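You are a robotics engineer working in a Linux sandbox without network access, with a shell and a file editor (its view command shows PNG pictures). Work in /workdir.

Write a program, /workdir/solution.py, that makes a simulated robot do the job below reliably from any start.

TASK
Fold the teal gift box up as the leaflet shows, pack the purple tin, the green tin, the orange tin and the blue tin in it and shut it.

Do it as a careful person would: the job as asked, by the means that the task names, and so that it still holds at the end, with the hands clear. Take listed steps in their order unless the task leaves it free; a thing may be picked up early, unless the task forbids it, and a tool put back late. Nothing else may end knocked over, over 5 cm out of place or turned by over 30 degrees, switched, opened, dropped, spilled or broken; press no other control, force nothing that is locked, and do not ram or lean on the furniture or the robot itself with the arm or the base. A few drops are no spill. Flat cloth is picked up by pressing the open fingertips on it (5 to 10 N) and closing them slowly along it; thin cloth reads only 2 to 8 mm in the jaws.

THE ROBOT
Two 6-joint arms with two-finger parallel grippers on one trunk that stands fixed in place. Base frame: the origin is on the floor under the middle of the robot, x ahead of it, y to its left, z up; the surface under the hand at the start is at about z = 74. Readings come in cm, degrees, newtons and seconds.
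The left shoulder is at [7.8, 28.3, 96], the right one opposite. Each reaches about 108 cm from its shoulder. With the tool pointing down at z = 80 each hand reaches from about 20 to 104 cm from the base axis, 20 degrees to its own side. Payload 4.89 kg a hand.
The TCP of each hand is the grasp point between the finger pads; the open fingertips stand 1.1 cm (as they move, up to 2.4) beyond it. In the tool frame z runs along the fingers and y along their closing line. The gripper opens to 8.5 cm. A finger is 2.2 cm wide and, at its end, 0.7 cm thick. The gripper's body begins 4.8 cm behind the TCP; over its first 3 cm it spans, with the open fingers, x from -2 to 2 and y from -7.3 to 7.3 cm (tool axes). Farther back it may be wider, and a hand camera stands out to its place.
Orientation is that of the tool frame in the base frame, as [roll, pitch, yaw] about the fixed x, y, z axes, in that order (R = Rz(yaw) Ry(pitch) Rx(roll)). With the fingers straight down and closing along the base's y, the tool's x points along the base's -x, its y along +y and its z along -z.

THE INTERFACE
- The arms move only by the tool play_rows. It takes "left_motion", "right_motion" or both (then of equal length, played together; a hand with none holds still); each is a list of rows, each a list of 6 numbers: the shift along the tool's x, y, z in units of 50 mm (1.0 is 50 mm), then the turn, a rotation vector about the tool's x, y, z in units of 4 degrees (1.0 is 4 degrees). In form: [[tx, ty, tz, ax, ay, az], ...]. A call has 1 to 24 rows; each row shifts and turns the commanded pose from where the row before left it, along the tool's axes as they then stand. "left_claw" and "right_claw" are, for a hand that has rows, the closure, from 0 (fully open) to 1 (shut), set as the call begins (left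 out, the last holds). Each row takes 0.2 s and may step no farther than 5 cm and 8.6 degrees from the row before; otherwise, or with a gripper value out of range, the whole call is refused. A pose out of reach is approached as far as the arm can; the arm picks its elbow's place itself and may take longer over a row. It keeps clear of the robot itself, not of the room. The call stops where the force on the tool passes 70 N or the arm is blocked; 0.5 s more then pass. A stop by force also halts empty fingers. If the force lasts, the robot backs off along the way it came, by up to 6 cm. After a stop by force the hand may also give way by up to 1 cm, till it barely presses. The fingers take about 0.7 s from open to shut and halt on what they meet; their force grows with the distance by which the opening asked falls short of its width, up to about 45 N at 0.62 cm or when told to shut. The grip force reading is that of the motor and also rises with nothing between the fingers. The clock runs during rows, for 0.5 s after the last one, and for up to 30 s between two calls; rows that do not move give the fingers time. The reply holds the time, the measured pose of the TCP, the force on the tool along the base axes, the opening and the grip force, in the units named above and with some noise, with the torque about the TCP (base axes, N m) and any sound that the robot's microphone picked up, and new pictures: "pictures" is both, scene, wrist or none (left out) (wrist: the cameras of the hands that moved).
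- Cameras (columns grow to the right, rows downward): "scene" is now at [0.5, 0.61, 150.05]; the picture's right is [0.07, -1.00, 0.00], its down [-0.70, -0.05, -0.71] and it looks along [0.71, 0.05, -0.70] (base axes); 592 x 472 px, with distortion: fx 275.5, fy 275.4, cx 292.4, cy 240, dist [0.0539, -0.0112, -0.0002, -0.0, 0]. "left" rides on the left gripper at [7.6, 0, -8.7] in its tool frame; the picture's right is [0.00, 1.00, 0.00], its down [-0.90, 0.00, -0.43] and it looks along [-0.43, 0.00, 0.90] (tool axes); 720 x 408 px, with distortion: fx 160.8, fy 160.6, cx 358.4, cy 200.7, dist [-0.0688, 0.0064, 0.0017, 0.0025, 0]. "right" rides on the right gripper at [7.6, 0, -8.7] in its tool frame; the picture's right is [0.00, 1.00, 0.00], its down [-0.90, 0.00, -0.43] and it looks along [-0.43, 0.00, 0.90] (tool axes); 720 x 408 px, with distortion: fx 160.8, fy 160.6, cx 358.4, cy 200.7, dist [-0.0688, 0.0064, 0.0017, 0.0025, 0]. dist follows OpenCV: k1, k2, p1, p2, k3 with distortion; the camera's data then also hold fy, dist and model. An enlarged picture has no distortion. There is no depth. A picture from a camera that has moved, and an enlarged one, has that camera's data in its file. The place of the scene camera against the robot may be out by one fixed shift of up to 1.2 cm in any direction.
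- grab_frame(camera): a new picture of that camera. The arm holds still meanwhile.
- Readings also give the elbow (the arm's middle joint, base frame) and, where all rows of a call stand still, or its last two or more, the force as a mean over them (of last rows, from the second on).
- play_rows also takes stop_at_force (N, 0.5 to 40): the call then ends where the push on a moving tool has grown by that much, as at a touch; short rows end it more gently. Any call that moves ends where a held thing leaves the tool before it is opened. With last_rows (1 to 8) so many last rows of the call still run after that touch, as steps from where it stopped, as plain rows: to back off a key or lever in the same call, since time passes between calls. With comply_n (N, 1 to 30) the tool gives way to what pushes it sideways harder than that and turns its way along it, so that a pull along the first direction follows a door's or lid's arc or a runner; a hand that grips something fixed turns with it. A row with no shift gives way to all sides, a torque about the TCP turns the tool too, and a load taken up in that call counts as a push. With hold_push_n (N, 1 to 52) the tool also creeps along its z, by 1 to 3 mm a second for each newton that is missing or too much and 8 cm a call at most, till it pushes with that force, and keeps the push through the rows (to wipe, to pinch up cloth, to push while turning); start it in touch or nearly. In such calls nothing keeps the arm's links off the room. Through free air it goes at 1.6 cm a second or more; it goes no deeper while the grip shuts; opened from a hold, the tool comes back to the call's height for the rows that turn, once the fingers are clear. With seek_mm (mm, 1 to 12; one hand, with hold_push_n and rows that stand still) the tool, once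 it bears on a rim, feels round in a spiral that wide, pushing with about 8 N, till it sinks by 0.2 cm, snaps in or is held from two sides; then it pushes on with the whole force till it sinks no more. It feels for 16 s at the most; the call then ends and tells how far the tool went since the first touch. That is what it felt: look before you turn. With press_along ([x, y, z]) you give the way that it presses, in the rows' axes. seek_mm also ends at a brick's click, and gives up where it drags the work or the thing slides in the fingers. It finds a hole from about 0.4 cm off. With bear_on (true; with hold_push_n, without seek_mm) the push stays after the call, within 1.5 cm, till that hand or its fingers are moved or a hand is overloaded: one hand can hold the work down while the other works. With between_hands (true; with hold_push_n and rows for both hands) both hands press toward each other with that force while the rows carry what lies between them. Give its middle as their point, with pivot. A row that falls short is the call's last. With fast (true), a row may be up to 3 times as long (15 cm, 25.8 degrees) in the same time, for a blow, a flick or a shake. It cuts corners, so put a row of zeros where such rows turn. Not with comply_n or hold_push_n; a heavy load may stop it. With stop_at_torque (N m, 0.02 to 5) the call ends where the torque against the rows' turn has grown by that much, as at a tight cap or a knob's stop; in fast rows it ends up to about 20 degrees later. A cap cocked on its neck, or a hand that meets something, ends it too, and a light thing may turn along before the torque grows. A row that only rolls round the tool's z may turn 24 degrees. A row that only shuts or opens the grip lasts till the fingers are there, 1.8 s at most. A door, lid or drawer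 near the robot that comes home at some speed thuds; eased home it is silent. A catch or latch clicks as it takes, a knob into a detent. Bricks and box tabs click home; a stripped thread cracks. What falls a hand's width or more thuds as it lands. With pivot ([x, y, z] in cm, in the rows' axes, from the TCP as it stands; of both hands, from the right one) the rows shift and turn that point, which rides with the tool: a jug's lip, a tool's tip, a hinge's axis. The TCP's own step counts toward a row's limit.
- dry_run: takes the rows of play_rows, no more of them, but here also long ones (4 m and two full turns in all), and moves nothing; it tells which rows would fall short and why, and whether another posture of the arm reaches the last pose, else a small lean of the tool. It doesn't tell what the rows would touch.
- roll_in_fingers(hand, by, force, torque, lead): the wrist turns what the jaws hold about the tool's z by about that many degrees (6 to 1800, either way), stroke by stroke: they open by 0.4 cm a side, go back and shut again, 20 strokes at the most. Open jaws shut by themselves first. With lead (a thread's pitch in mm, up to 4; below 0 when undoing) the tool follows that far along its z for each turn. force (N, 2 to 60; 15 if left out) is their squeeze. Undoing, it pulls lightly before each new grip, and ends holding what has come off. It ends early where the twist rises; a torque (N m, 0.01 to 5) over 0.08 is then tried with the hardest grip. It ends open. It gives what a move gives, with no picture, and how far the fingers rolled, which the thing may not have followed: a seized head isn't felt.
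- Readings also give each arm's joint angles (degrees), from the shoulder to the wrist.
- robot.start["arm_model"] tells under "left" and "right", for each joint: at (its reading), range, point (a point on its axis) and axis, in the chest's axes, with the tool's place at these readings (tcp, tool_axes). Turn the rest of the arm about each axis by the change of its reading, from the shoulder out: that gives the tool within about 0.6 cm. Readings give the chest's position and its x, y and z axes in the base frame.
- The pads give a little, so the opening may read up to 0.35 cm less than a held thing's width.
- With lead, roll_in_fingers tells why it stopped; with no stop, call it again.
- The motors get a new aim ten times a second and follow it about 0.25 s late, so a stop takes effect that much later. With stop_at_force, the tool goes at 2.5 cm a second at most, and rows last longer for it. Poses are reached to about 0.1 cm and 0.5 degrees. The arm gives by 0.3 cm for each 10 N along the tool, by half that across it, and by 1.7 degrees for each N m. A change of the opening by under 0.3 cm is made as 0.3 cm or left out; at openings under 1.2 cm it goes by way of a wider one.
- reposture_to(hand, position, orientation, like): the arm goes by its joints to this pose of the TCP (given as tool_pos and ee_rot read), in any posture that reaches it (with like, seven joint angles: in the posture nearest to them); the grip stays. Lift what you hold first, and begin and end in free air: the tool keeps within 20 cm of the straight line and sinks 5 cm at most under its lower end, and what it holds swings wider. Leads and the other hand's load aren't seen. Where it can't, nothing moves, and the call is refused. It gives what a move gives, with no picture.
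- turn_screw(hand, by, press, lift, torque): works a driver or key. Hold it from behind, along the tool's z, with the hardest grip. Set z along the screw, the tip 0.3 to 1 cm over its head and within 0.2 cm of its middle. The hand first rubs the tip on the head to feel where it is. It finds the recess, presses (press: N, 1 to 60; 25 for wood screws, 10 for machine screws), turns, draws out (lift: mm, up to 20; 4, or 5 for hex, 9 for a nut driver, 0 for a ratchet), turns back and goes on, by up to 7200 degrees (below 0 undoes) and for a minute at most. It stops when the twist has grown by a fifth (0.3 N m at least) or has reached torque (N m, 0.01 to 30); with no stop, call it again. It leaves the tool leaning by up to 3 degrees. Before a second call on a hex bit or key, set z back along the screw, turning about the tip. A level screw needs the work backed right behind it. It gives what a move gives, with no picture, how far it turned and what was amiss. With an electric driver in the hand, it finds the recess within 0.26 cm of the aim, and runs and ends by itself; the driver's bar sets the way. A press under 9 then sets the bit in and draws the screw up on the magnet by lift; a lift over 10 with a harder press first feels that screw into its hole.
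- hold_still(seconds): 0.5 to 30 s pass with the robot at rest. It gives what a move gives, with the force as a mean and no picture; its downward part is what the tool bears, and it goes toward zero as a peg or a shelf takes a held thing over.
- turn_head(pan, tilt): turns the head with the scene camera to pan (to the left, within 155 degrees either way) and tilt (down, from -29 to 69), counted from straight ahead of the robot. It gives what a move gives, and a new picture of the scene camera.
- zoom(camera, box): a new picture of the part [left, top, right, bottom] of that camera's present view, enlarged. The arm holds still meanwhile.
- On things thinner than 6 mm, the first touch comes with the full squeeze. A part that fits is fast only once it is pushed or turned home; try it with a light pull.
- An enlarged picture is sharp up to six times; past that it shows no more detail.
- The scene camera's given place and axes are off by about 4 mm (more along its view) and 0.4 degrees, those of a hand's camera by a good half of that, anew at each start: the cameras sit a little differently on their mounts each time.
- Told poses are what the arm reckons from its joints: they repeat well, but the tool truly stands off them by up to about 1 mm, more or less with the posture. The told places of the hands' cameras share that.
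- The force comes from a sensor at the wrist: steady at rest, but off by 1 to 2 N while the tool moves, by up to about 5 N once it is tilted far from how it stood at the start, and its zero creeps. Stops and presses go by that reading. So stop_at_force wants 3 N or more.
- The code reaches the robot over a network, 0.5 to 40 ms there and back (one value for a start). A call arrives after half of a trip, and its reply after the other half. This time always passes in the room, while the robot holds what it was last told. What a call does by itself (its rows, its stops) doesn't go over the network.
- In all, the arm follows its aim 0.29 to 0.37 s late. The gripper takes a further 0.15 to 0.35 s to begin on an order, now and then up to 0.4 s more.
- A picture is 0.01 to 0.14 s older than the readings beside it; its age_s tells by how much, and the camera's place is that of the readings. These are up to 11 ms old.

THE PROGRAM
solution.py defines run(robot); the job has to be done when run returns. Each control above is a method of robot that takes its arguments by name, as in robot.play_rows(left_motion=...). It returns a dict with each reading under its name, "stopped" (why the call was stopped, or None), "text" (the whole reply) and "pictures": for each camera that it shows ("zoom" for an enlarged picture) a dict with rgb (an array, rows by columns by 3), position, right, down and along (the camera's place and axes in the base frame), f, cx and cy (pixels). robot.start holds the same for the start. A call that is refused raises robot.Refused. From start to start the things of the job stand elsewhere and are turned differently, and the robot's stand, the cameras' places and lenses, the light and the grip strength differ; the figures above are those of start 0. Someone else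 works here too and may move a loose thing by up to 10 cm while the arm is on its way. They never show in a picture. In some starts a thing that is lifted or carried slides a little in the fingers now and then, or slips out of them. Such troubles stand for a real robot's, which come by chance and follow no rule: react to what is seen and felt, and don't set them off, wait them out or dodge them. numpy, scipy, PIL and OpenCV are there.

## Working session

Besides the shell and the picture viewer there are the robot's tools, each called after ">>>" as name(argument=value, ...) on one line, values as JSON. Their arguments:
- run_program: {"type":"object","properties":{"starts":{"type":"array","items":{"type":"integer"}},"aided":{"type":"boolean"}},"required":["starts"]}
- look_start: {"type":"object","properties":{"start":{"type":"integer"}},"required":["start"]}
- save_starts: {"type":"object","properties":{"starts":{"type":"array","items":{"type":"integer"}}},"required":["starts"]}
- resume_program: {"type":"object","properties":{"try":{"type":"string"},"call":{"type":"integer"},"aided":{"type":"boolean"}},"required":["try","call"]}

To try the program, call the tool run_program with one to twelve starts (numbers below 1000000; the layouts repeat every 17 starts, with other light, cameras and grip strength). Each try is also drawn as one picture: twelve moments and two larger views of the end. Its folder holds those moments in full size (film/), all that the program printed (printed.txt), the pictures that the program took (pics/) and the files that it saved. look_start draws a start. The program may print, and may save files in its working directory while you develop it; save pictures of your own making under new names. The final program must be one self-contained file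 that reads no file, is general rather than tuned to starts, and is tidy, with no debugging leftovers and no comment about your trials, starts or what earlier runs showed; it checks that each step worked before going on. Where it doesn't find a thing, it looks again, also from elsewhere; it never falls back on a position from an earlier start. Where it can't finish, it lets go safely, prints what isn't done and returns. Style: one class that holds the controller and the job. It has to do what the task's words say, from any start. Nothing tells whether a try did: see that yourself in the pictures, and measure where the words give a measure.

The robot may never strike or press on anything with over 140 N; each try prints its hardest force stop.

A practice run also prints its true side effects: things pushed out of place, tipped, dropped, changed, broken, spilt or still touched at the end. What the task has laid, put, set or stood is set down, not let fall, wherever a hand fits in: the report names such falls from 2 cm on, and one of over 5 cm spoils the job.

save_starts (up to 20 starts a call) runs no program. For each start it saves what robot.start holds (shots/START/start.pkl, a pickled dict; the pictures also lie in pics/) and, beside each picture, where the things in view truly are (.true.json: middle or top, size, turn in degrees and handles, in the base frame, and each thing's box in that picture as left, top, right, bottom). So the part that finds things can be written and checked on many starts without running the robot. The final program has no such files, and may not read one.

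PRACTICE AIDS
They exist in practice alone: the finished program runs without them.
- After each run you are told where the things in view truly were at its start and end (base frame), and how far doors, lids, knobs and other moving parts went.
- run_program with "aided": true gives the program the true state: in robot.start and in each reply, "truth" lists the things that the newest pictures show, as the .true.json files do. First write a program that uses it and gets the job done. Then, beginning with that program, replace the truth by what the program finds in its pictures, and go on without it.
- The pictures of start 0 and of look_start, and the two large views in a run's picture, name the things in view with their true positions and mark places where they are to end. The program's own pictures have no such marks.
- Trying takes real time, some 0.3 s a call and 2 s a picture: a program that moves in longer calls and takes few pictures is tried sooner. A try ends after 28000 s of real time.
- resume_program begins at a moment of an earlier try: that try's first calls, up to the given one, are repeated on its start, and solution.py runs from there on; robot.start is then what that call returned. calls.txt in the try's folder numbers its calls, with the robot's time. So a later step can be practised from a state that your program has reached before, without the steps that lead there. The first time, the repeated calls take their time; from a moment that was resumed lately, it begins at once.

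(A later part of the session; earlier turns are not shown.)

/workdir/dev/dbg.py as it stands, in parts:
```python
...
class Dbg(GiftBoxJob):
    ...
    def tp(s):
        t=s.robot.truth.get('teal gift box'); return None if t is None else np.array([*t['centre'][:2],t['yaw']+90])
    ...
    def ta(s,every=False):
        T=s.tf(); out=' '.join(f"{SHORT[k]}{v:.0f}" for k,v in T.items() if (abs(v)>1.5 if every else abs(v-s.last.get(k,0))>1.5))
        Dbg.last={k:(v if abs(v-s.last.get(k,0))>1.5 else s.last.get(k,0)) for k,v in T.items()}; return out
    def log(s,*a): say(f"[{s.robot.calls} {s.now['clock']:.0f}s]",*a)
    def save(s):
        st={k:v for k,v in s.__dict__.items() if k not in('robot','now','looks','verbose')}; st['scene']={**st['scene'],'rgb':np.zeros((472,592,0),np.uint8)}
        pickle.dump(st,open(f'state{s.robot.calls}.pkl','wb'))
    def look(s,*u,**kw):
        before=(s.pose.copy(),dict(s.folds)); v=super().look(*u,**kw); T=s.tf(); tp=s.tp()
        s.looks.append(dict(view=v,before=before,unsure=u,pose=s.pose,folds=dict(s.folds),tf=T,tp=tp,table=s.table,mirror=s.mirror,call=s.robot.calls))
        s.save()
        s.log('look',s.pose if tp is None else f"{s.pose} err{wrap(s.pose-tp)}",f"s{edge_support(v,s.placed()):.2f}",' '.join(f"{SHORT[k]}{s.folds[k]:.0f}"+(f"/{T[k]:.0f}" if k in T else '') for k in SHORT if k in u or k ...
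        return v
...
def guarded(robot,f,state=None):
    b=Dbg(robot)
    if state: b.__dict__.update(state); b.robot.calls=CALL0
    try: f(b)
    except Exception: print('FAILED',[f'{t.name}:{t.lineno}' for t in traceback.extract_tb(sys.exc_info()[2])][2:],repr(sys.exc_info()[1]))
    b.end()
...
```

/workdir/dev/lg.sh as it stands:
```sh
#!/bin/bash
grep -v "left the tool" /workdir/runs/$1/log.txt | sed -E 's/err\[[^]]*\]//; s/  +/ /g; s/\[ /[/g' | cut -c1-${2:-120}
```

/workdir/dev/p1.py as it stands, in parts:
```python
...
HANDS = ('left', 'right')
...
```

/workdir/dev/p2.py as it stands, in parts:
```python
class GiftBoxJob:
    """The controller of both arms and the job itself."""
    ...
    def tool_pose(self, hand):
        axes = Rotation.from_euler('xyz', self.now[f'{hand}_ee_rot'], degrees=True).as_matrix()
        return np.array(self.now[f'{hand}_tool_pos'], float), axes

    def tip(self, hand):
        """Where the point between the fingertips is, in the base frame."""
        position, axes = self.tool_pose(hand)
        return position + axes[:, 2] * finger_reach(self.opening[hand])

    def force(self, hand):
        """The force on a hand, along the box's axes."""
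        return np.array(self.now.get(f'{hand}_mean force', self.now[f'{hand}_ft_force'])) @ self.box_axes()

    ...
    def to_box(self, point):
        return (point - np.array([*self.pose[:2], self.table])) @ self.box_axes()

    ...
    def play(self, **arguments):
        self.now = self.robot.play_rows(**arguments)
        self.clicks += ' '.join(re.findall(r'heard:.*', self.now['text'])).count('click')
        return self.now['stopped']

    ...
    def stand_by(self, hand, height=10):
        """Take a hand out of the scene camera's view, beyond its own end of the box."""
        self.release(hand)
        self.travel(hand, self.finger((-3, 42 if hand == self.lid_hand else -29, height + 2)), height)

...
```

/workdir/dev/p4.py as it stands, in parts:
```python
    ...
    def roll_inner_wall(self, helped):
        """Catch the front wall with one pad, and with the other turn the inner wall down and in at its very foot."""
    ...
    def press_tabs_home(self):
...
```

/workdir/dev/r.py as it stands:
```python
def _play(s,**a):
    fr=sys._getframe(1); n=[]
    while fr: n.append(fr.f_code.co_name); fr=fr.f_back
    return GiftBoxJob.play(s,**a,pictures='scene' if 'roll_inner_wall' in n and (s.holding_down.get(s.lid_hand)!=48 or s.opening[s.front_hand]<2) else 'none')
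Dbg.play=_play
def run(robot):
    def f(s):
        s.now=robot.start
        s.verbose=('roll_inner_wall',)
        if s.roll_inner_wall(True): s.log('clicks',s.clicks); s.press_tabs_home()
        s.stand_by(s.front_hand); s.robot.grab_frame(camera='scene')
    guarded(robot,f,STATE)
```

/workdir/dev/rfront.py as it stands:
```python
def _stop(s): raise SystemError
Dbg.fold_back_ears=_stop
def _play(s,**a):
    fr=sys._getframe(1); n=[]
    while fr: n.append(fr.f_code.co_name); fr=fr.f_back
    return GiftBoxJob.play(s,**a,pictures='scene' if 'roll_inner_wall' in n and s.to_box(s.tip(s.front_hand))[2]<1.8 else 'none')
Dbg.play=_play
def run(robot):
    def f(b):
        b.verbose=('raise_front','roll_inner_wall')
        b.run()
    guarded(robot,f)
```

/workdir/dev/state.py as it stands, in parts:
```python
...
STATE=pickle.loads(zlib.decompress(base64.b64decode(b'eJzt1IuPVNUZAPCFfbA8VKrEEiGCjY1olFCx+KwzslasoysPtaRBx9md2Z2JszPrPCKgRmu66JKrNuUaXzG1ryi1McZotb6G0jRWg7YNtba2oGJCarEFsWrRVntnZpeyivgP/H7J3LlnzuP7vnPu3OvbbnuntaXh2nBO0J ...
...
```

>>> resume_program(try="123_start43", call=164, aided=true)

```text
start 43: the program ran to its end; ended at 382 s after 19 calls; force stops 0; side effects: wj box is still touched; picture: runs/132_start43/film.png
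truly, at the start (base frame, cm): teal gift box middle [73.8, 3.3, 74.1], turned 172.0 degrees; purple tin middle [80.6, -37.0, 75.1], turned 118.0 degrees; teal gift box inside top [73.8, 3.1, 74.3], turned 172.0 degrees; green tin middle [77.3, 30.3, 75.1], turned -110.0 degrees; orange tin middle [68.4, -39.8, 75.1], turned 86.0 degrees; blue tin middle [95.5, 27.4, 75.1], turned -130.0 degrees; teal gift box right lid wing middle [61.6, -16.6, 74.1], turned to 0.0 degrees (shut 90.0, open 0.0); teal gift box lid flap middle [69.5, -27.4, 74.1], turned to 0.0 degrees (shut 90.0, open 0.0); teal gift box lid middle [70.9, -17.6, 74.1], turned to 0.0 degrees (shut 90.0, open 0.0); teal gift box right back ear middle [62.1, -6.0, 74.1], turned to 0.0 degrees (shut 90.0, open 0.0); teal gift box right front ear middle [65.1, 15.6, 74.1], turned to -0.0 degrees (shut 90.0, open 0.0); teal gift box back wall middle [72.3, -7.4, 74.1], turned to -0.0 degrees (shut 90.0, open 0.0); teal gift box left lid wing middle [80.1, -19.2, 74.1], turned to 0.0 degrees (shut 90.0, open 0.0); teal gift box wall top middle [75.6, 16.5, 74.1], turned to -0.0 degrees (shut 90.0, open 0.0); teal gift box inner wall middle [76.0, 18.9, 74.1], turned to 0.0 degrees (shut 90.0, open 0.0); teal gift box front wall middle [75.3, 14.0, 74.1], turned to -0.0 degrees (shut 90.0, open 0.0)
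truly, at the end (base frame, cm): teal gift box middle [72.8, 7.0, 74.1], turned 175.0 degrees; teal gift box inside top [72.7, 6.9, 74.3], turned 175.0 degrees; green tin middle [78.2, 33.0, 75.1], turned -108.0 degrees; blue tin middle [95.5, 27.4, 75.1], turned -130.0 degrees; teal gift box back wall middle [71.8, -3.7, 74.2], turned to 0.7 degrees (shut 90.0, open 0.0); teal gift box right back ear middle [63.2, -2.9, 76.2], turned to -0.5 degrees (shut 90.0, open 0.0); teal gift box right side middle [64.2, 7.8, 76.3], turned to 77.4 degrees (shut 90.0, open 0.0); teal gift box left back ear middle [80.3, -4.5, 76.2], turned to -0.4 degrees (shut 90.0, open 0.0); teal gift box left side middle [81.3, 6.3, 76.3], turned to 79.9 degrees (shut 90.0, open 0.0); teal gift box right front ear middle [67.6, 15.7, 76.8], turned to 93.2 degrees (shut 90.0, open 0.0); teal gift box left front ear middle [79.3, 14.7, 76.7], turned to 91.7 degrees (shut 90.0, open 0.0); teal gift box front wall middle [73.7, 16.7, 76.0], turned to 61.0 degrees (shut 90.0, open 0.0); teal gift box lid middle [70.8, -14.0, 74.2], turned to -0.8 degrees (shut 90.0, open 0.0); teal gift box inner wall middle [73.7, 17.1, 80.4], turned to 55.7 degrees (shut 90.0, open 0.0); teal gift box wall top middle [73.8, 17.9, 78.2], turned to 1.2 degrees (shut 90.0, open 0.0); teal gift box right lid wing middle [61.5, -13.4, 74.2], turned to 0.1 degrees (shut 90.0, open 0.0)
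truly, parts that move: teal gift box right lid wing turns from 90 (shut) to 0 (open) degrees: 0 at the start, 0 to 0.1 on the way, 0.1 at the end; teal gift box lid flap turns from 90 (shut) to 0 (open) degrees: 0 at the start, 0 to 0 on the way, 0 at the end; teal gift box lid turns from 90 (shut) to 0 (open) degrees: 0 at the start, -0.8 to 0 on the way, -0.8 at the end; teal gift box right back ear turns from 90 (shut) to 0 (open) degrees: 0 at the start, -0.6 to 0 on the way, -0.5 at the end; teal gift box right front ear turns from 90 (shut) to 0 (open) degrees: -0 at the start, -0 to 93.3 on the way, 93.2 at the end; teal gift box back wall turns from 90 (shut) to 0 (open) degrees: -0 at the start, -0 to 0.7 on the way, 0.7 at the end; teal gift box left lid wing turns from 90 (shut) to 0 (open) degrees: 0 at the start, 0 to 0 on the way, 0 at the end; teal gift box wall top turns from 90 (shut) to 0 (open) degrees: -0 at the start, -7.4 to 1.5 on the way, 1.2 at the end
nS77 fS80 nFe93 fFe92 FW61 IW56
```

```bash
cd /workdir; cp dev/old/final_v3.py solution.py; dev/lg.sh $(ls runs | tail -1) 150 | tail -20
```

```text
[165 346s] l tip [-0.01 -14.27 8.52] F [-1.97 -0.77 0.30] w7.55 nS76 fS76 nFe93 fFe92 FW61 IW56
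[166 350s] l tip [-0.02 -6.64 6.09] F [-1.01 -2.54 -0.30] w7.55 FW82
[167 352s] l tip [0.05 -7.18 5.52] F [-2.16 -1.94 0.41] w5.79 FW84
[168 354s] l tip [-0.01 -7.94 4.88] F [-2.12 -7.75 -0.30] w4.83 FW75 WT-7 IW77
[169 356s] l tip [0.02 -7.25 4.10] F [1.07 -3.83 0.05] w4.48 FW82 WT-1 IW90
[172 362s] l tip [0.03 -6.94 3.25] F [-0.08 -0.70 0.80] w4.19 FW89 WT1 IW56
[173 364s] l tip [-0.00 -7.07 2.48] F [0.41 -0.87 1.33] w3.84 
[174 366s] l tip [0.06 -7.24 2.28] F [0.72 -2.44 7.04] w3.55 IW58
[175 368s] l tip [0.08 -7.53 2.24] F [-2.16 -3.41 15.82] w3.52 WT-2
[176 370s] l tip [0.12 -7.64 1.50] F [-4.87 -6.80 24.27] w3.87 FW91 IW68
[177 373s] l tip [3.86 -7.76 0.52] F [-26.72 -7.14 6.10] w4.24 FW81 WT-4 IW90
[178 375s] l tip [3.91 -8.01 0.43] F [-22.17 -4.05 2.75] w4.24 FW78 IW93
[179 376s] l tip [3.99 -8.25 0.40] F [-21.09 -2.89 0.05] w4.29 FW75 IW95
[180 378s] l tip [4.34 -8.31 0.81] F [-8.36 -1.44 4.13] w4.67 fS82 fFe94 FW66 WT1 IW66
[183 382s] scores 
[183 382s] end nS77 fS80 nFe93 fFe92 FW61 IW56
```

```bash
cd /workdir/dev; awk '$4!="play_rows" && $1>85 && $1<150' ../runs/105_start337/calls.txt | tr '\n' ';'; python3 st.py 125_start37 161; ./mk.sh p1.py p2.py p3.py p4.py dbg.py state.py r.py
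```

```text
96 218.6 s hold_still;123 275.3 s zoom;
```

>>> resume_program(try="125_start37", call=161, aided=true)

```text
start 37: the program ran to its end; ended at 406 s after 29 calls; force stops 0; side effects: none; picture: runs/133_start37/film.png
truly, at the start (base frame, cm): teal gift box middle [71.8, -8.5, 74.1], turned -13.0 degrees; purple tin middle [61.8, -35.0, 75.1], turned 94.0 degrees; teal gift box inside top [71.8, -8.3, 74.3], turned -13.0 degrees; green tin middle [78.5, 32.1, 75.1], turned -63.0 degrees; orange tin middle [86.6, -34.6, 75.1], turned -85.0 degrees; blue tin middle [89.0, 24.0, 75.1], turned -32.0 degrees; teal gift box inner wall middle [68.1, -23.8, 74.1], turned to 0.0 degrees (shut 90.0, open 0.0); teal gift box wall top middle [68.7, -21.4, 74.1], turned to -0.0 degrees (shut 90.0, open 0.0); teal gift box left front ear middle [59.2, -16.8, 74.1], turned to -0.0 degrees (shut 90.0, open 0.0); teal gift box front wall middle [69.3, -19.0, 74.1], turned to -0.0 degrees (shut 90.0, open 0.0); teal gift box right front ear middle [79.2, -21.6, 74.1], turned to -0.0 degrees (shut 90.0, open 0.0); teal gift box left lid wing middle [67.7, 14.5, 74.1], turned to 0.0 degrees (shut 90.0, open 0.0); teal gift box left back ear middle [64.3, 4.4, 74.1], turned to 0.0 degrees (shut 90.0, open 0.0); teal gift box left side middle [61.8, -6.1, 74.1], turned to 0.0 degrees (shut 90.0, open 0.0); teal gift box lid middle [76.7, 12.1, 74.1], turned to 0.0 degrees (shut 90.0, open 0.0); teal gift box right side middle [81.8, -10.9, 74.1], turned to 0.0 degrees (shut 90.0, open 0.0)
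truly, at the end (base frame, cm): teal gift box middle [71.9, -6.7, 74.2], turned 1.0 degrees; purple tin middle [61.8, -35.0, 75.1], turned 94.0 degrees; teal gift box inside top [71.9, -6.6, 74.3], turned 1.0 degrees; green tin middle [84.5, 31.1, 75.1], turned -64.0 degrees; orange tin middle [86.6, -34.6, 75.1], turned -85.0 degrees; blue tin middle [89.0, 24.0, 75.1], turned -32.0 degrees; teal gift box lid flap middle [71.2, 24.2, 74.2], turned to 0.1 degrees (shut 90.0, open 0.0); teal gift box wall top middle [72.1, -15.1, 78.4], turned to 93.4 degrees (shut 90.0, open 0.0); teal gift box front wall middle [72.1, -15.4, 76.3], turned to 89.3 degrees (shut 90.0, open 0.0); teal gift box left front ear middle [66.7, -15.2, 76.3], turned to 89.5 degrees (shut 90.0, open 0.0); teal gift box inner wall middle [72.1, -14.7, 76.3], turned to 85.6 degrees (shut 90.0, open 0.0); teal gift box right front ear middle [77.5, -14.9, 76.3], turned to 89.5 degrees (shut 90.0, open 0.0); teal gift box lid middle [71.4, 14.4, 74.1], turned to 0.1 degrees (shut 90.0, open 0.0); teal gift box left lid wing middle [62.1, 14.5, 74.2], turned to 0.1 degrees (shut 90.0, open 0.0); teal gift box right lid wing middle [80.8, 14.9, 74.2], turned to 0.1 degrees (shut 90.0, open 0.0); teal gift box left side middle [63.8, -6.9, 76.3], turned to 89.8 degrees (shut 90.0, open 0.0)
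truly, parts that move: teal gift box inner wall turns from 90 (shut) to 0 (open) degrees: 0 at the start, 0 to 112.8 on the way, 85.6 at the end; teal gift box wall top turns from 90 (shut) to 0 (open) degrees: -0 at the start, -0 to 95.1 on the way, 93.4 at the end; teal gift box left front ear turns from 90 (shut) to 0 (open) degrees: -0 at the start, -0 to 91.8 on the way, 89.5 at the end; teal gift box front wall turns from 90 (shut) to 0 (open) degrees: -0 at the start, -0 to 90.1 on the way, 89.3 at the end; teal gift box right front ear turns from 90 (shut) to 0 (open) degrees: -0 at the start, -0 to 92 on the way, 89.5 at the end; teal gift box left lid wing turns from 90 (shut) to 0 (open) degrees: 0 at the start, 0 to 0.1 on the way, 0.1 at the end; teal gift box left back ear turns from 90 (shut) to 0 (open) degrees: 0 at the start, -0.6 to 0 on the way, -0.5 at the end; teal gift box left side turns from 90 (shut) to 0 (open) degrees: 0 at the start, 0 to 89.8 on the way, 89.8 at the end
nS90 fS90 nFe90 fFe90 FW89 WT93 IW86
```

```bash
cd /workdir; cp dev/old/final_v3.py solution.py; dev/lg.sh $(ls runs | tail -1) 150 | tail -16
```

```text
[169 363s] r tip [0.05 -7.20 2.17] F [-0.10 -0.74 3.70] w3.33 FW89 IW86
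[170 365s] r tip [0.06 -7.37 1.69] F [0.11 -0.71 3.51] w2.97 nS86 fS86 WT55 IW91
[171 367s] r tip [-0.01 -7.39 0.57] F [0.34 -0.76 1.73] w3.01 nFe90 fFe90 WT60 IW89
[174 373s] r tip [4.34 -7.70 0.37] F [-3.54 -0.22 -1.57] w2.24 WT63 IW100
[175 375s] r tip [4.47 -8.06 0.48] F [-1.30 1.20 -0.60] w1.47 nS88 fS88 IW108
[176 377s] r tip [4.48 -8.32 0.51] F [-0.65 0.88 -0.78] w0.91 WT67 IW113
[178 379s] l tip [-0.26 4.45 4.69] F [1.31 0.48 0.00] w4.44 
[179 382s] l tip [-6.00 -8.39 5.37] F [-2.59 0.74 2.10] w0.00 
 ['heard: click, click']
[181 385s] r tip [4.66 -8.31 0.68] F [3.35 -0.66 -2.10] w4.51 nS90 fS90 WT95 IW86
[183 389s] r tip [-3.08 -29.03 11.91] F [0.13 -0.36 -0.05] w4.51 
[184 390s] l tip [-5.85 -8.41 6.26] F [1.29 -0.72 -0.80] w0.00 WT93
[185 395s] l tip [-3.08 42.02 11.99] F [-0.03 -0.07 0.04] w0.00 
[185 395s] clicks 2
[190 406s] scores 
[190 406s] end nS90 fS90 nFe90 fFe90 FW89 WT93 IW86
```

```bash
cd /workdir/dev; python3 st.py 108_start337 83; cat > r.py <<'E'
def _play(s,**a):
    fr=sys._getframe(1); n=[]
    while fr: n.append(fr.f_code.co_name); fr=fr.f_back
    return GiftBoxJob.play(s,**a,pictures='scene' if 'roll_inner_wall' in n and (s.holding_down.get(s.lid_hand)!=48 or s.opening[s.front_hand]<2) else 'none')
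Dbg.play=_play
def run(robot):
    def f(s):
        s.now=robot.start
        s.opening[s.front_hand]=s.now[s.front_hand+'_width']
        s.aim={h:s.tool_pose(h) for h in HANDS}
        s.pose=np.array([71.1,7.0,270.5])
        guesses = [{'front wall': wall, 'wall top': min(0.6 * bend, 90), 'inner wall': bend - min(0.6 * bend, 90)}
                   for wall in np.arange(0, 91, 10.0) for bend in np.arange(0, 181, 15.0)]
        s.look(guesses=guesses)
        s.verbose=('roll_inner_wall',)
        if s.roll_inner_wall(True): s.log('clicks',s.clicks); s.press_tabs_home()
        s.stand_by(s.front_hand); s.robot.grab_frame(camera='scene')
    guarded(robot,f,STATE)
E
./mk.sh p1.py p2.py p3.py p4.py dbg.py state.py r.py
```

```text
(no output)
```

>>> resume_program(try="105_start337", call=123, aided=true)

```text
start 337: the program ran to its end; ended at 352 s after 36 calls; force stops 0; side effects: none; picture: runs/134_start337/film.png
truly, at the start (base frame, cm): teal gift box middle [75.7, 4.3, 74.1], turned 177.0 degrees; purple tin middle [92.6, -24.8, 75.1], turned -34.0 degrees; teal gift box inside top [75.7, 4.1, 74.3], turned 177.0 degrees; green tin middle [82.5, 43.5, 75.1], turned -1.0 degrees; orange tin middle [67.3, -34.9, 75.1], turned 80.0 degrees; blue tin middle [69.4, 31.8, 75.1], turned -151.0 degrees; teal gift box right front ear middle [66.0, 15.8, 74.1], turned to -0.0 degrees (shut 90.0, open 0.0); teal gift box inner wall middle [76.5, 20.1, 74.1], turned to 0.0 degrees (shut 90.0, open 0.0); teal gift box wall top middle [76.4, 17.6, 74.1], turned to -0.0 degrees (shut 90.0, open 0.0); teal gift box right lid wing middle [65.4, -16.6, 74.1], turned to 0.0 degrees (shut 90.0, open 0.0); teal gift box front wall middle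 [76.2, 15.1, 74.1], turned to -0.0 degrees (shut 90.0, open 0.0); teal gift box right back ear middle [64.9, -6.0, 74.1], turned to 0.0 degrees (shut 90.0, open 0.0); teal gift box right side middle [65.4, 4.8, 74.1], turned to 0.0 degrees (shut 90.0, open 0.0); teal gift box lid middle [74.7, -16.8, 74.1], turned to 0.0 degrees (shut 90.0, open 0.0); teal gift box back wall middle [75.2, -6.5, 74.1], turned to -0.0 degrees (shut 90.0, open 0.0); teal gift box lid flap middle [74.3, -26.6, 74.1], turned to 0.0 degrees (shut 90.0, open 0.0)
truly, at the end (base frame, cm): teal gift box middle [75.2, 6.4, 74.2], turned -179.0 degrees; purple tin middle [92.6, -24.8, 75.1], turned -34.0 degrees; teal gift box inside top [75.2, 6.2, 74.3], turned -179.0 degrees; green tin middle [82.5, 43.5, 75.1], turned -1.0 degrees; orange tin middle [67.3, -34.9, 75.1], turned 80.0 degrees; blue tin middle [69.4, 31.8, 75.1], turned -151.0 degrees; teal gift box lid flap middle [75.9, -24.6, 74.2], turned to 0.1 degrees (shut 90.0, open 0.0); teal gift box wall top middle [75.0, 18.2, 77.5], turned to 31.8 degrees (shut 90.0, open 0.0); teal gift box inner wall middle [75.0, 16.5, 79.0], turned to 71.3 degrees (shut 90.0, open 0.0); teal gift box front wall middle [75.0, 16.6, 75.7], turned to 44.6 degrees (shut 90.0, open 0.0); teal gift box right lid wing middle [66.3, -15.2, 74.2], turned to 1.4 degrees (shut 90.0, open 0.0); teal gift box right front ear middle [69.4, 14.5, 76.5], turned to 92.3 degrees (shut 90.0, open 0.0); teal gift box lid middle [75.7, -14.7, 74.1], turned to 0.1 degrees (shut 90.0, open 0.0); teal gift box left front ear middle [80.6, 14.8, 76.5], turned to 91.6 degrees (shut 90.0, open 0.0); teal gift box left lid wing middle [85.0, -14.8, 74.2], turned to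 0.1 degrees (shut 90.0, open 0.0); teal gift box right side middle [66.9, 6.2, 76.3], turned to 86.0 degrees (shut 90.0, open 0.0)
truly, parts that move: teal gift box right front ear turns from 90 (shut) to 0 (open) degrees: -0 at the start, -23.2 to 160.4 on the way, 92.3 at the end; teal gift box inner wall turns from 90 (shut) to 0 (open) degrees: 0 at the start, 0 to 123.8 on the way, 71.3 at the end; teal gift box wall top turns from 90 (shut) to 0 (open) degrees: -0 at the start, -0 to 75.3 on the way, 31.8 at the end; teal gift box right lid wing turns from 90 (shut) to 0 (open) degrees: 0 at the start, 0 to 1.4 on the way, 1.4 at the end; teal gift box front wall turns from 90 (shut) to 0 (open) degrees: -0 at the start, -0.2 to 92 on the way, 44.6 at the end; teal gift box right back ear turns from 90 (shut) to 0 (open) degrees: 0 at the start, -23.2 to 0.5 on the way, -9.6 at the end; teal gift box right side turns from 90 (shut) to 0 (open) degrees: 0 at the start, 0 to 144.3 on the way, 86 at the end; teal gift box lid turns from 90 (shut) to 0 (open) degrees: 0 at the start, -0.8 to 0.1 on the way, 0.1 at the end
nS86 fS86 nFe92 fFe92 FW45 WT32 IW71 nBe-10 fBe-9
```

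```bash
cd /workdir; cp dev/old/final_v3.py solution.py; dev/lg.sh $(ls runs | tail -1) 150 | tail -26
```

```text
[84 275s] look [71.16 7.05 270.54] s0.80 FW40/40 WT46 IW55/60 nBe0/-10
[85 280s] l tip [0.06 -14.27 8.55] F [0.30 0.10 -0.20] w7.52 nS86 fS86 nFe92 fFe92 FW40 WT41 IW60 nBe-10 fBe-9
[86 283s] l tip [-0.06 -6.68 6.08] F [-0.88 -2.11 -2.40] w7.56 FW80
[87 285s] l tip [-0.04 -7.22 5.59] F [-1.13 -0.38 -0.76] w5.81 FW82
[88 287s] l tip [-0.07 -7.68 5.08] F [1.02 -1.30 0.07] w4.22 
[89 289s] l tip [-0.05 -7.17 4.24] F [-0.64 -2.16 -2.68] w4.22 FW84
[90 291s] l tip [0.00 -6.94 3.31] F [-0.36 -1.15 0.57] w4.22 FW87 WT48 IW71
[91 294s] l tip [-0.02 -7.14 2.61] F [-0.88 -2.22 2.09] w4.29 nFe91 FW84 WT12 IW90
[92 295s] l tip [0.01 -7.33 2.56] F [-4.32 -4.14 10.44] w4.22 FW82 WT9 IW96
[93 297s] l tip [0.03 -7.56 2.44] F [-5.12 -5.41 18.92] w4.22 FW79 WT11 IW97
[94 300s] l tip [0.00 -7.44 0.76] F [-2.64 -2.52 7.08] w3.69 nS88 fS88 nFe89 fFe89 FW84 IW120
[97 306s] l tip [4.45 -7.70 0.40] F [-1.92 2.47 -1.15] w2.36 FW90 WT48 IW118
[98 308s] l tip [4.41 -7.95 0.28] F [-0.10 6.55 -5.38] w1.63 WT50 IW124
[99 309s] l tip [4.37 -8.04 0.47] F [-1.67 9.98 -1.11] w1.06 WT58 IW121
[101 312s] r tip [0.28 4.35 4.67] F [-1.00 -0.11 -1.90] w4.60 
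[102 314s] r tip [-6.02 -8.35 5.40] F [-3.31 1.37 2.80] w0.00 WT60
[104 318s] l tip [4.62 -8.35 0.61] F [2.22 0.63 -0.44] w4.48 nS92 FW87 WT49 IW104
[106 323s] l tip [-3.11 -29.02 12.11] F [-0.45 -0.15 -0.71] w4.45 nS86 fS86 FW52 WT32 IW71
[107 324s] r tip [-6.01 -8.30 4.89] F [-1.10 0.39 0.20] w0.00 
[108 328s] r tip [-3.13 42.01 11.89] F [-0.19 -0.20 0.24] w0.00 
[108 328s] clicks 0
[119 352s] scores 
[119 352s] end nS86 fS86 nFe92 fFe92 FW45 WT32 IW71 nBe-10 fBe-9
```

```bash
cd /workdir; R=$(ls runs | tail -1); ls runs/$R/pics | grep scene.png | tail -14 | tr '\n' ' '; python3 - <<E
from PIL import Image; import glob
fs=sorted(glob.glob('runs/$R/pics/*scene.png'))[-12:]
ims=[Image.open(f).crop((190,90,400,250)).resize((420,320)) for f in fs]
M=Image.new('RGB',(420*4,320*3))
for i,im in enumerate(ims): M.paste(im,(420*(i%4),320*(i//4)))
M.save('pics/a.png')
E
tail -28 runs/$R/calls.txt | head -16 | tr '\n' ';'
```

```text
170_scene.png 171_scene.png 172_scene.png 173_scene.png 174_scene.png 175_scene.png 176_scene.png 177_scene.png 178_scene.png 179_scene.png 180_scene.png 192_scene.png 132 295.4 s play_rows;133 297.1 s play_rows;134 299.7 s play_rows;135 302.5 s play_rows;136 304.4 s play_rows;137 306.1 s play_rows;138 307.6 s play_rows;139 309.1 s play_rows;140 310.0 s play_rows;141 311.6 s play_rows;142 314.3 s play_rows;143 316.2 s play_rows;144 317.7 s play_rows;145 320.0 s play_rows;146 322.7 s play_rows;147 323.9 s play_rows;
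```

View /workdir/pics/a.png

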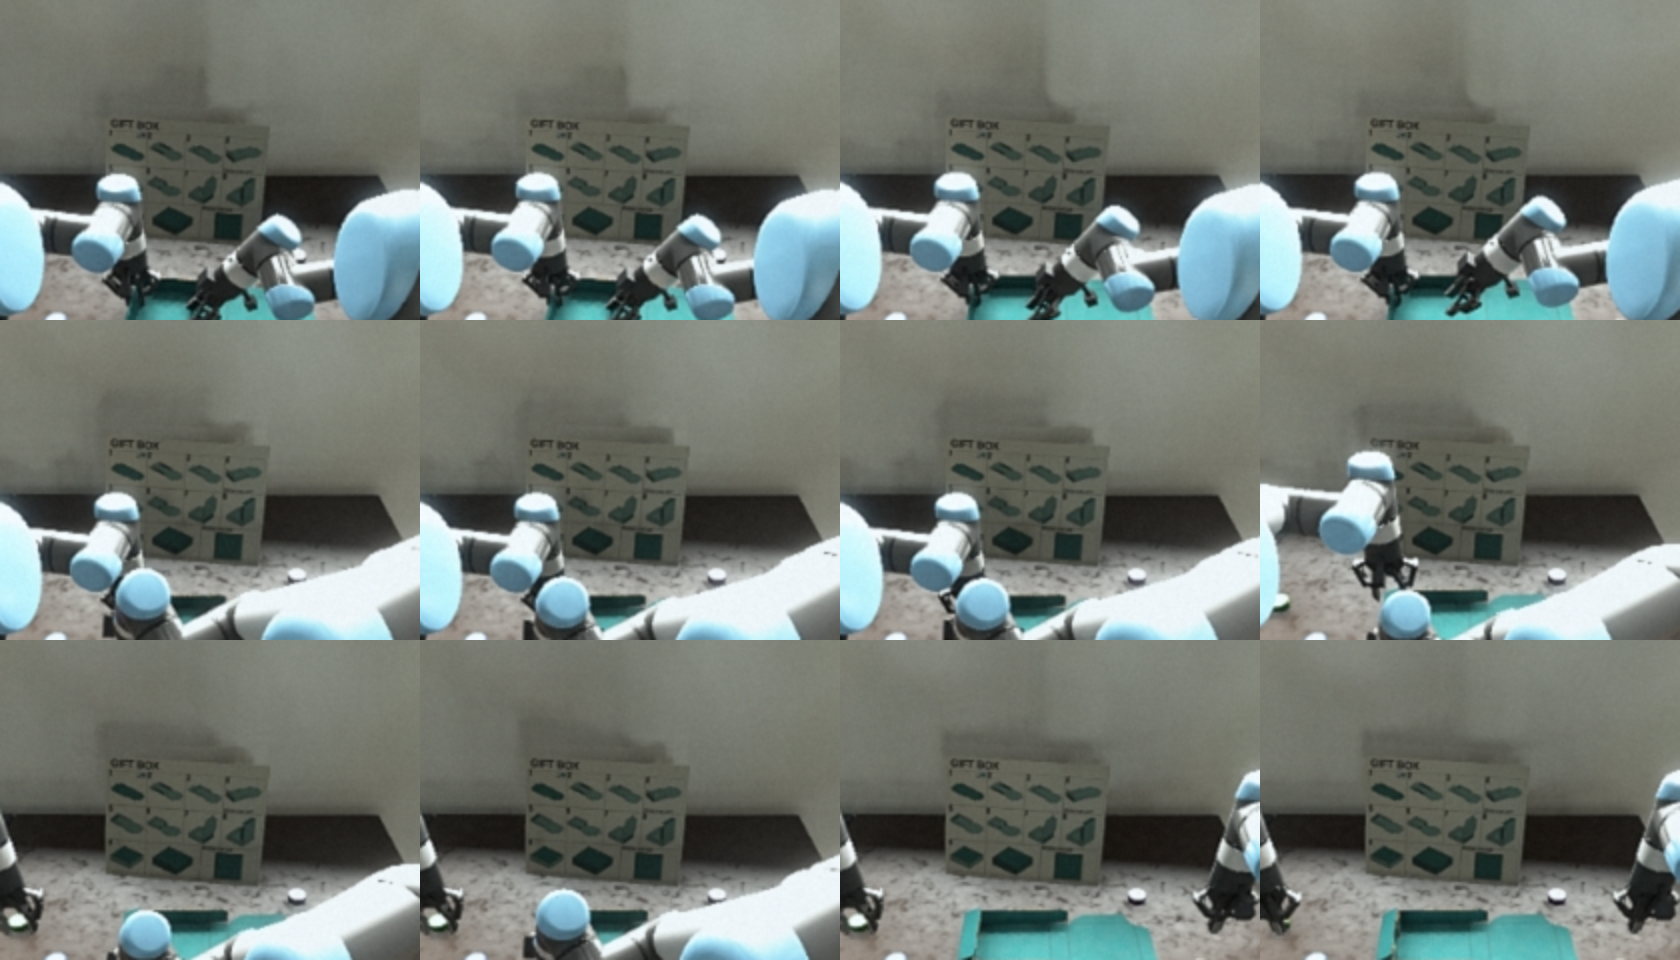

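```bash
cd /workdir/dev; python3 - <<'E'
s=open('r.py').read()
s=s.replace("""    return GiftBoxJob.play(s,**a,pictures='scene' if 'roll_inner_wall' in n and (s.holding_down.get(s.lid_hand)!=48 or s.opening[s.front_hand]<2) else 'none')""",
"""    see='roll_inner_wall' in n and (s.holding_down.get(s.lid_hand)!=48 or s.opening[s.front_hand]<3.1)
    r=GiftBoxJob.play(s,**a,pictures='both' if see else 'none')
    if see: s.log('   box',s.tp(),'teal gift box' in s.robot.fresh,'helper',s.to_box(s.tip(s.lid_hand)),s.force(s.lid_hand),s.ta())
    return r""")
s=s.replace("s.verbose=('roll_inner_wall',)","pass").replace("; s.press_tabs_home()","")
open('r.py','w').write(s)
E
./mk.sh p1.py p2.py p3.py p4.py dbg.py state.py r.py
```

```text
(no output)
```

>>> resume_program(try="105_start337", call=123, aided=true)

```text
start 337: the program ran to its end; ended at 332 s after 29 calls; force stops 0; side effects: none; picture: runs/135_start337/film.png
truly, at the start (base frame, cm): teal gift box middle [75.7, 4.3, 74.1], turned 177.0 degrees; purple tin middle [92.6, -24.8, 75.1], turned -34.0 degrees; teal gift box inside top [75.7, 4.1, 74.3], turned 177.0 degrees; green tin middle [82.5, 43.5, 75.1], turned -1.0 degrees; orange tin middle [67.3, -34.9, 75.1], turned 80.0 degrees; blue tin middle [69.4, 31.8, 75.1], turned -151.0 degrees; teal gift box right front ear middle [66.0, 15.8, 74.1], turned to -0.0 degrees (shut 90.0, open 0.0); teal gift box inner wall middle [76.5, 20.1, 74.1], turned to 0.0 degrees (shut 90.0, open 0.0); teal gift box wall top middle [76.4, 17.6, 74.1], turned to -0.0 degrees (shut 90.0, open 0.0); teal gift box right lid wing middle [65.4, -16.6, 74.1], turned to 0.0 degrees (shut 90.0, open 0.0); teal gift box front wall middle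 [76.2, 15.1, 74.1], turned to -0.0 degrees (shut 90.0, open 0.0); teal gift box right back ear middle [64.9, -6.0, 74.1], turned to 0.0 degrees (shut 90.0, open 0.0); teal gift box right side middle [65.4, 4.8, 74.1], turned to 0.0 degrees (shut 90.0, open 0.0); teal gift box lid middle [74.7, -16.8, 74.1], turned to 0.0 degrees (shut 90.0, open 0.0); teal gift box back wall middle [75.2, -6.5, 74.1], turned to -0.0 degrees (shut 90.0, open 0.0); teal gift box lid flap middle [74.3, -26.6, 74.1], turned to 0.0 degrees (shut 90.0, open 0.0)
truly, at the end (base frame, cm): teal gift box middle [71.6, 7.1, 74.2], turned -180.0 degrees; purple tin middle [92.6, -24.8, 75.1], turned -34.0 degrees; teal gift box inside top [71.6, 6.9, 74.3], turned -180.0 degrees; green tin middle [82.5, 43.5, 75.1], turned -1.0 degrees; orange tin middle [67.3, -34.9, 75.1], turned 80.0 degrees; blue tin middle [69.4, 31.8, 75.1], turned -151.0 degrees; teal gift box lid flap middle [71.6, -23.9, 74.2], turned to 0.1 degrees (shut 90.0, open 0.0); teal gift box wall top middle [71.6, 15.4, 78.4], turned to 93.4 degrees (shut 90.0, open 0.0); teal gift box front wall middle [71.6, 15.8, 76.3], turned to 89.3 degrees (shut 90.0, open 0.0); teal gift box right front ear middle [66.1, 15.4, 76.3], turned to 89.5 degrees (shut 90.0, open 0.0); teal gift box inner wall middle [71.6, 15.1, 76.3], turned to 85.6 degrees (shut 90.0, open 0.0); teal gift box left front ear middle [77.0, 15.4, 76.3], turned to 89.5 degrees (shut 90.0, open 0.0); teal gift box lid middle [71.6, -14.0, 74.1], turned to 0.0 degrees (shut 90.0, open 0.0); teal gift box right lid wing middle [62.3, -14.3, 74.2], turned to 0.1 degrees (shut 90.0, open 0.0); teal gift box left lid wing middle [81.0, -14.3, 74.2], turned to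 0.1 degrees (shut 90.0, open 0.0); teal gift box right side middle [63.4, 7.1, 76.3], turned to 89.8 degrees (shut 90.0, open 0.0)
truly, parts that move: teal gift box right front ear turns from 90 (shut) to 0 (open) degrees: -0 at the start, -0 to 92.5 on the way, 89.5 at the end; teal gift box inner wall turns from 90 (shut) to 0 (open) degrees: 0 at the start, 0 to 116.7 on the way, 85.6 at the end; teal gift box wall top turns from 90 (shut) to 0 (open) degrees: -0 at the start, -0 to 95.1 on the way, 93.4 at the end; teal gift box right lid wing turns from 90 (shut) to 0 (open) degrees: 0 at the start, 0 to 0.1 on the way, 0.1 at the end; teal gift box front wall turns from 90 (shut) to 0 (open) degrees: -0 at the start, -0 to 90.4 on the way, 89.3 at the end; teal gift box right back ear turns from 90 (shut) to 0 (open) degrees: 0 at the start, -9.6 to 0 on the way, -9.6 at the end; teal gift box right side turns from 90 (shut) to 0 (open) degrees: 0 at the start, 0 to 89.8 on the way, 89.8 at the end; teal gift box lid turns from 90 (shut) to 0 (open) degrees: 0 at the start, -0.8 to 0 on the way, 0 at the end
nS90 fS90 nFe90 fFe90 FW89 WT93 IW86 nBe-10 fBe-9
```

```bash
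cd /workdir; cp dev/old/final_v3.py solution.py; dev/lg.sh $(ls runs | tail -1) 150 | tail -20
```

```text
[95 300s] box [71.30 7.00 270.00] True helper [-0.05 4.49 0.78] [-0.42 2.20 47.30] nFe89 fFe89 FW88 WT59 IW99
[96 302s] box [71.30 7.00 270.00] True helper [-0.05 4.50 0.78] [-0.79 3.13 47.85] IW102
[97 305s] box [71.30 7.00 270.00] True helper [-0.05 4.49 0.78] [-0.53 2.90 46.96] IW104
[98 307s] box [71.30 7.00 -90.00] True helper [-0.05 4.48 0.78] [-0.70 2.55 47.15] IW112
[99 309s] box [71.30 7.00 -90.00] True helper [-0.06 4.47 0.79] [-0.59 1.43 48.12] 
[100 310s] box [71.30 7.00 -90.00] True helper [-0.06 4.47 0.79] [-0.60 0.39 48.70] WT60
[101 311s] box [71.30 7.00 -90.00] True helper [-0.06 4.46 0.79] [-0.75 0.60 48.97] nS88 fS88 FW90 WT63 IW117
[102 312s] box [71.50 7.00 -90.00] True helper [-0.49 4.37 2.08] [-1.00 0.39 -1.50] 
[103 313s] box [71.50 7.00 -90.00] True helper [-0.05 4.44 4.78] [-1.00 0.29 -1.30] 
[104 316s] box [71.50 7.10 -90.00] True helper [-6.05 -8.29 5.40] [-4.01 1.06 3.40] 
[105 318s] box [71.50 7.10 -90.00] True helper [-6.10 -8.40 4.82] [-8.60 3.66 25.77] WT74 IW106
 ['heard: click, click']
[106 319s] box [71.60 7.10 -90.00] True helper [-6.11 -8.41 4.58] [-9.73 4.79 37.17] nS90 fS90 WT95 IW86
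[107 320s] box [71.60 7.10 -90.00] True helper [-6.10 -8.45 4.57] [-9.34 4.71 40.10] 
[108 323s] box [71.60 7.10 -90.00] True helper [-6.06 -8.44 4.58] [-9.05 3.93 39.75] 
[109 324s] box [71.60 7.10 -90.00] True helper [-5.91 -8.30 6.35] [-1.00 0.29 -0.10] 
[110 329s] box [71.60 7.10 -90.00] True helper [-3.16 41.95 12.05] [-0.10 -0.02 0.05] 
[110 329s] clicks 2
[112 332s] scores 
[112 332s] end nS90 fS90 nFe90 fFe90 FW89 WT93 IW86 nBe-10 fBe-9
```

```bash
cd /workdir/dev; cat rfront.py > r.py; cat >> r.py <<'E'
def _roll(s,helped): return GiftBoxJob.roll_inner_wall(s,True)
Dbg.roll_inner_wall=_roll
E
./mk.sh p1.py p2.py p3.py p4.py dbg.py r.py
```

```text
(no output)
```

>>> run_program(starts=[33,46], aided=true)

```text
start 33: the program ran to its end; ended at 382 s after 196 calls; force stops 0; side effects: none; picture: runs/136_start33/film.png
truly, at the start (base frame, cm): teal gift box middle [72.5, 7.2, 74.1], turned 86.0 degrees; purple tin middle [65.1, -11.7, 75.1], turned 47.0 degrees; teal gift box inside top [72.4, 7.2, 74.3], turned 86.0 degrees; green tin middle [89.9, 27.4, 75.1], turned 61.0 degrees; orange tin middle [57.3, -17.6, 75.1], turned 119.0 degrees; blue tin middle [104.9, 23.8, 75.1], turned 132.0 degrees; teal gift box right lid wing middle [51.9, 18.2, 74.1], turned to 0.0 degrees (shut 90.0, open 0.0); teal gift box right back ear middle [62.6, 18.3, 74.1], turned to 0.0 degrees (shut 90.0, open 0.0); teal gift box left back ear middle [61.0, -2.2, 74.1], turned to 0.0 degrees (shut 90.0, open 0.0); teal gift box left side middle [71.7, -3.1, 74.1], turned to 0.0 degrees (shut 90.0, open 0.0); teal gift box lid middle [51.5, 8.9, 74.1], turned to -0.0 degrees (shut 90.0, open 0.0); teal gift box lid flap middle [41.7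, 9.6, 74.1], turned to 0.0 degrees (shut 90.0, open 0.0); teal gift box left lid wing middle [50.5, -0.5, 74.1], turned to 0.0 degrees (shut 90.0, open 0.0); teal gift box left front ear middle [82.7, -3.9, 74.1], turned to -0.0 degrees (shut 90.0, open 0.0); teal gift box back wall middle [61.7, 8.0, 74.1], turned to -0.0 degrees (shut 90.0, open 0.0); teal gift box right side middle [73.3, 17.5, 74.1], turned to 0.0 degrees (shut 90.0, open 0.0)
truly, at the end (base frame, cm): teal gift box middle [66.1, 6.6, 74.2], turned 135.0 degrees; purple tin middle [47.8, -29.7, 75.1], turned 36.0 degrees; teal gift box inside top [65.9, 6.4, 74.3], turned 135.0 degrees; green tin middle [89.9, 27.4, 75.1], turned 61.0 degrees; orange tin middle [39.4, -26.9, 75.1], turned 118.0 degrees; blue tin middle [104.9, 23.8, 75.1], turned 132.0 degrees; teal gift box lid flap middle [44.3, -15.5, 74.2], turned to 0.1 degrees (shut 90.0, open 0.0); teal gift box wall top middle [71.9, 12.5, 78.4], turned to 91.6 degrees (shut 90.0, open 0.0); teal gift box front wall middle [72.2, 12.7, 76.3], turned to 89.3 degrees (shut 90.0, open 0.0); teal gift box right front ear middle [68.0, 16.3, 76.3], turned to 89.5 degrees (shut 90.0, open 0.0); teal gift box inner wall middle [71.7, 12.2, 76.3], turned to 87.4 degrees (shut 90.0, open 0.0); teal gift box left front ear middle [75.8, 8.7, 76.3], turned to 89.5 degrees (shut 90.0, open 0.0); teal gift box lid middle [51.2, -8.5, 74.1], turned to 0.1 degrees (shut 90.0, open 0.0); teal gift box right lid wing middle [44.4, -2.1, 74.2], turned to 0.2 degrees (shut 90.0, open 0.0); teal gift box left lid wing middle [57.7, -15.3, 74.2], turned to 0.1 degrees (shut 90.0, open 0.0); teal gift box right side middle [60.2, 12.3, 76.3], turned to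 89.3 degrees (shut 90.0, open 0.0)
truly, parts that move: teal gift box right lid wing turns from 90 (shut) to 0 (open) degrees: 0 at the start, 0 to 0.2 on the way, 0.2 at the end; teal gift box right back ear turns from 90 (shut) to 0 (open) degrees: 0 at the start, -14.8 to 0.6 on the way, -0.5 at the end; teal gift box left back ear turns from 90 (shut) to 0 (open) degrees: 0 at the start, -13.2 to 0.5 on the way, -0.5 at the end; teal gift box left side turns from 90 (shut) to 0 (open) degrees: 0 at the start, 0 to 140.7 on the way, 89.3 at the end; teal gift box lid turns from 90 (shut) to 0 (open) degrees: -0 at the start, -0.6 to 0.1 on the way, 0.1 at the end; teal gift box lid flap turns from 90 (shut) to 0 (open) degrees: 0 at the start, 0 to 0.1 on the way, 0.1 at the end; teal gift box left lid wing turns from 90 (shut) to 0 (open) degrees: 0 at the start, 0 to 0.1 on the way, 0.1 at the end; teal gift box left front ear turns from 90 (shut) to 0 (open) degrees: -0 at the start, -13.2 to 160 on the way, 89.5 at the end
FAILED ['run:1531', 'attempt:1595', 'attempt:1513', '_stop:1646'] SystemError()
nS89 fS89 nFe90 fFe90 FW89 WT92 IW87

start 46: the program ran to its end; ended at 359 s after 174 calls; force stops 0; side effects: none; picture: runs/136_start46/film.png
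truly, at the start (base frame, cm): teal gift box middle [76.9, -22.6, 74.1], turned -2.0 degrees; purple tin middle [64.5, -40.5, 75.1], turned 178.0 degrees; teal gift box inside top [76.9, -22.4, 74.3], turned -2.0 degrees; green tin middle [85.1, 28.3, 75.1], turned -171.0 degrees; orange tin middle [88.0, -47.3, 75.1], turned 124.0 degrees; blue tin middle [68.3, 15.5, 75.1], turned -41.0 degrees; teal gift box left front ear middle [66.3, -33.3, 74.1], turned to -0.0 degrees (shut 90.0, open 0.0); teal gift box inner wall middle [76.5, -38.4, 74.1], turned to 0.0 degrees (shut 90.0, open 0.0); teal gift box wall top middle [76.5, -35.9, 74.1], turned to -0.0 degrees (shut 90.0, open 0.0); teal gift box front wall middle [76.6, -33.4, 74.1], turned to -0.0 degrees (shut 90.0, open 0.0); teal gift box left side middle [66.6, -22.3, 74.1], turned to 0.0 degrees (shut 90.0, open 0.0); teal gift box right front ear middle [86.9, -34.0, 74.1], turned to -0.0 degrees (shut 90.0, open 0.0); teal gift box left lid wing middle [68.2, -0.9, 74.1], turned to 0.0 degrees (shut 90.0, open 0.0); teal gift box right side middle [87.2, -22.9, 74.1], turned to 0.0 degrees (shut 90.0, open 0.0); teal gift box lid flap middle [77.9, 8.4, 74.1], turned to 0.0 degrees (shut 90.0, open 0.0); teal gift box left back ear middle [67.0, -11.5, 74.1], turned to 0.0 degrees (shut 90.0, open 0.0)
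truly, at the end (base frame, cm): teal gift box middle [76.9, -7.3, 74.2], turned -3.0 degrees; purple tin middle [64.5, -40.5, 75.1], turned 178.0 degrees; teal gift box inside top [76.9, -7.1, 74.3], turned -3.0 degrees; green tin middle [89.9, 30.9, 75.1], turned -169.0 degrees; orange tin middle [88.0, -47.3, 75.1], turned 124.0 degrees; blue tin middle [70.0, 35.0, 75.1], turned -23.0 degrees; teal gift box lid flap middle [78.3, 23.6, 74.2], turned to 0.1 degrees (shut 90.0, open 0.0); teal gift box wall top middle [76.5, -15.6, 78.4], turned to 93.6 degrees (shut 90.0, open 0.0); teal gift box front wall middle [76.5, -16.0, 76.3], turned to 89.3 degrees (shut 90.0, open 0.0); teal gift box left front ear middle [71.0, -15.4, 76.3], turned to 89.5 degrees (shut 90.0, open 0.0); teal gift box inner wall middle [76.5, -15.3, 76.3], turned to 85.5 degrees (shut 90.0, open 0.0); teal gift box right front ear middle [81.9, -15.9, 76.3], turned to 89.5 degrees (shut 90.0, open 0.0); teal gift box lid middle [77.9, 13.8, 74.1], turned to 0.0 degrees (shut 90.0, open 0.0); teal gift box left lid wing middle [68.5, 14.5, 74.2], turned to 0.2 degrees (shut 90.0, open 0.0); teal gift box right lid wing middle [87.2, 13.7, 74.2], turned to 0.2 degrees (shut 90.0, open 0.0); teal gift box left side middle [68.7, -6.9, 76.3], turned to 89.8 degrees (shut 90.0, open 0.0)
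truly, parts that move: teal gift box left front ear turns from 90 (shut) to 0 (open) degrees: -0 at the start, -20.2 to 159.2 on the way, 89.5 at the end; teal gift box inner wall turns from 90 (shut) to 0 (open) degrees: 0 at the start, 0 to 108.5 on the way, 85.5 at the end; teal gift box wall top turns from 90 (shut) to 0 (open) degrees: -0 at the start, -0 to 97.8 on the way, 93.6 at the end; teal gift box front wall turns from 90 (shut) to 0 (open) degrees: -0 at the start, -0.1 to 93.2 on the way, 89.3 at the end; teal gift box left side turns from 90 (shut) to 0 (open) degrees: 0 at the start, 0 to 143.2 on the way, 89.8 at the end; teal gift box right front ear turns from 90 (shut) to 0 (open) degrees: -0 at the start, -23.2 to 159.5 on the way, 89.5 at the end; teal gift box left lid wing turns from 90 (shut) to 0 (open) degrees: 0 at the start, 0 to 0.2 on the way, 0.2 at the end; teal gift box right side turns from 90 (shut) to 0 (open) degrees: 0 at the start, 0 to 144.3 on the way, 89.8 at the end
FAILED ['run:1531', 'attempt:1595', 'attempt:1513', '_stop:1646'] SystemError()
nS90 fS90 nFe90 fFe90 FW89 WT94 IW86 nBe-8 fBe-9
```

```bash
cd /workdir; cp dev/old/final_v3.py solution.py; for r in runs/136_*; do dev/lg.sh $(basename $r) 130 | tail -13; done
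```

```text
[182 354s] l tip [4.40 -7.63 0.57] F [-6.29 2.09 3.03] w2.48 fFe90 FW88 WT93 IW66
[183 356s] l tip [4.42 -7.87 0.65] F [-5.50 5.83 4.12] w1.94 nS88 fS88 WT81 IW84
[184 358s] l tip [4.43 -8.36 0.72] F [-3.23 1.86 1.96] w0.97 WT72 IW109
[186 360s] r tip [0.15 4.43 4.71] F [-1.13 -0.58 -1.40] w4.54 
 ['right hand out of reach, approached as far as the arm can: row 5 (row 5: the arm would meet the other arm; short by 1.2 cm and 
[188 364s] l tip [4.47 -8.40 0.72] F [-0.80 0.95 0.24] w4.54 WT76 IW103
[190 368s] l tip [-3.01 -29.01 12.08] F [-0.22 0.17 0.17] w4.57 
[191 372s] r tip [-3.10 41.97 11.72] F [-0.24 0.51 -1.13] w0.00 
 ['heard: click, click']
[196 382s] look [66.01 6.38 225.59] s0.90 
[196 382s] << fold_tray True
[196 382s] scores ps0.34 ps0.51 gs0.81 os0.74 bs0.73 gs0.84 os0.75 bs0.78 gs0.84 os0.74 bs0.78 gs0.84 os0.74 bs0.77 ps0.21 gs0.85 
[196 382s] end nS89 fS89 nFe90 fFe90 FW89 WT92 IW87
[159 329s] r tip [4.39 -7.76 0.57] F [-0.17 6.44 1.70] w1.85 WT79 IW89
[160 331s] r tip [4.37 -8.20 0.65] F [-1.24 3.65 0.46] w0.92 FW90 WT72 IW108
[162 332s] l tip [0.09 4.53 4.72] F [-0.58 1.47 -0.10] w4.51 
[163 335s] l tip [-6.10 -8.31 5.33] F [-3.30 1.73 2.80] w0.00 
 ['heard: click, click']
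[165 338s] r tip [4.55 -8.32 0.67] F [2.68 -2.10 -1.03] w4.51 WT95 IW85
[167 342s] r tip [-3.11 -28.97 12.07] F [0.12 -1.40 -0.64] w4.51 
[168 343s] l tip [-5.90 -8.35 6.19] F [-0.79 1.76 0.10] w0.00 WT94
[169 348s] l tip [-2.85 41.96 12.17] F [-0.56 0.34 0.03] w0.00 
[174 359s] look [76.84 -7.43 87.19] s0.85 fBe0/-9
[174 359s] << fold_tray True
[174 359s] scores ps0.68 gs0.73 os0.76 bs0.65 ps0.68 gs0.75 os0.79 bs0.7 ps0.69 gs0.74 os0.79 bs0.7 ps0.69 gs0.75 os0.79 bs0.7
[174 359s] end nS90 fS90 nFe90 fFe90 FW89 WT94 IW86 nBe-8 fBe-9
```

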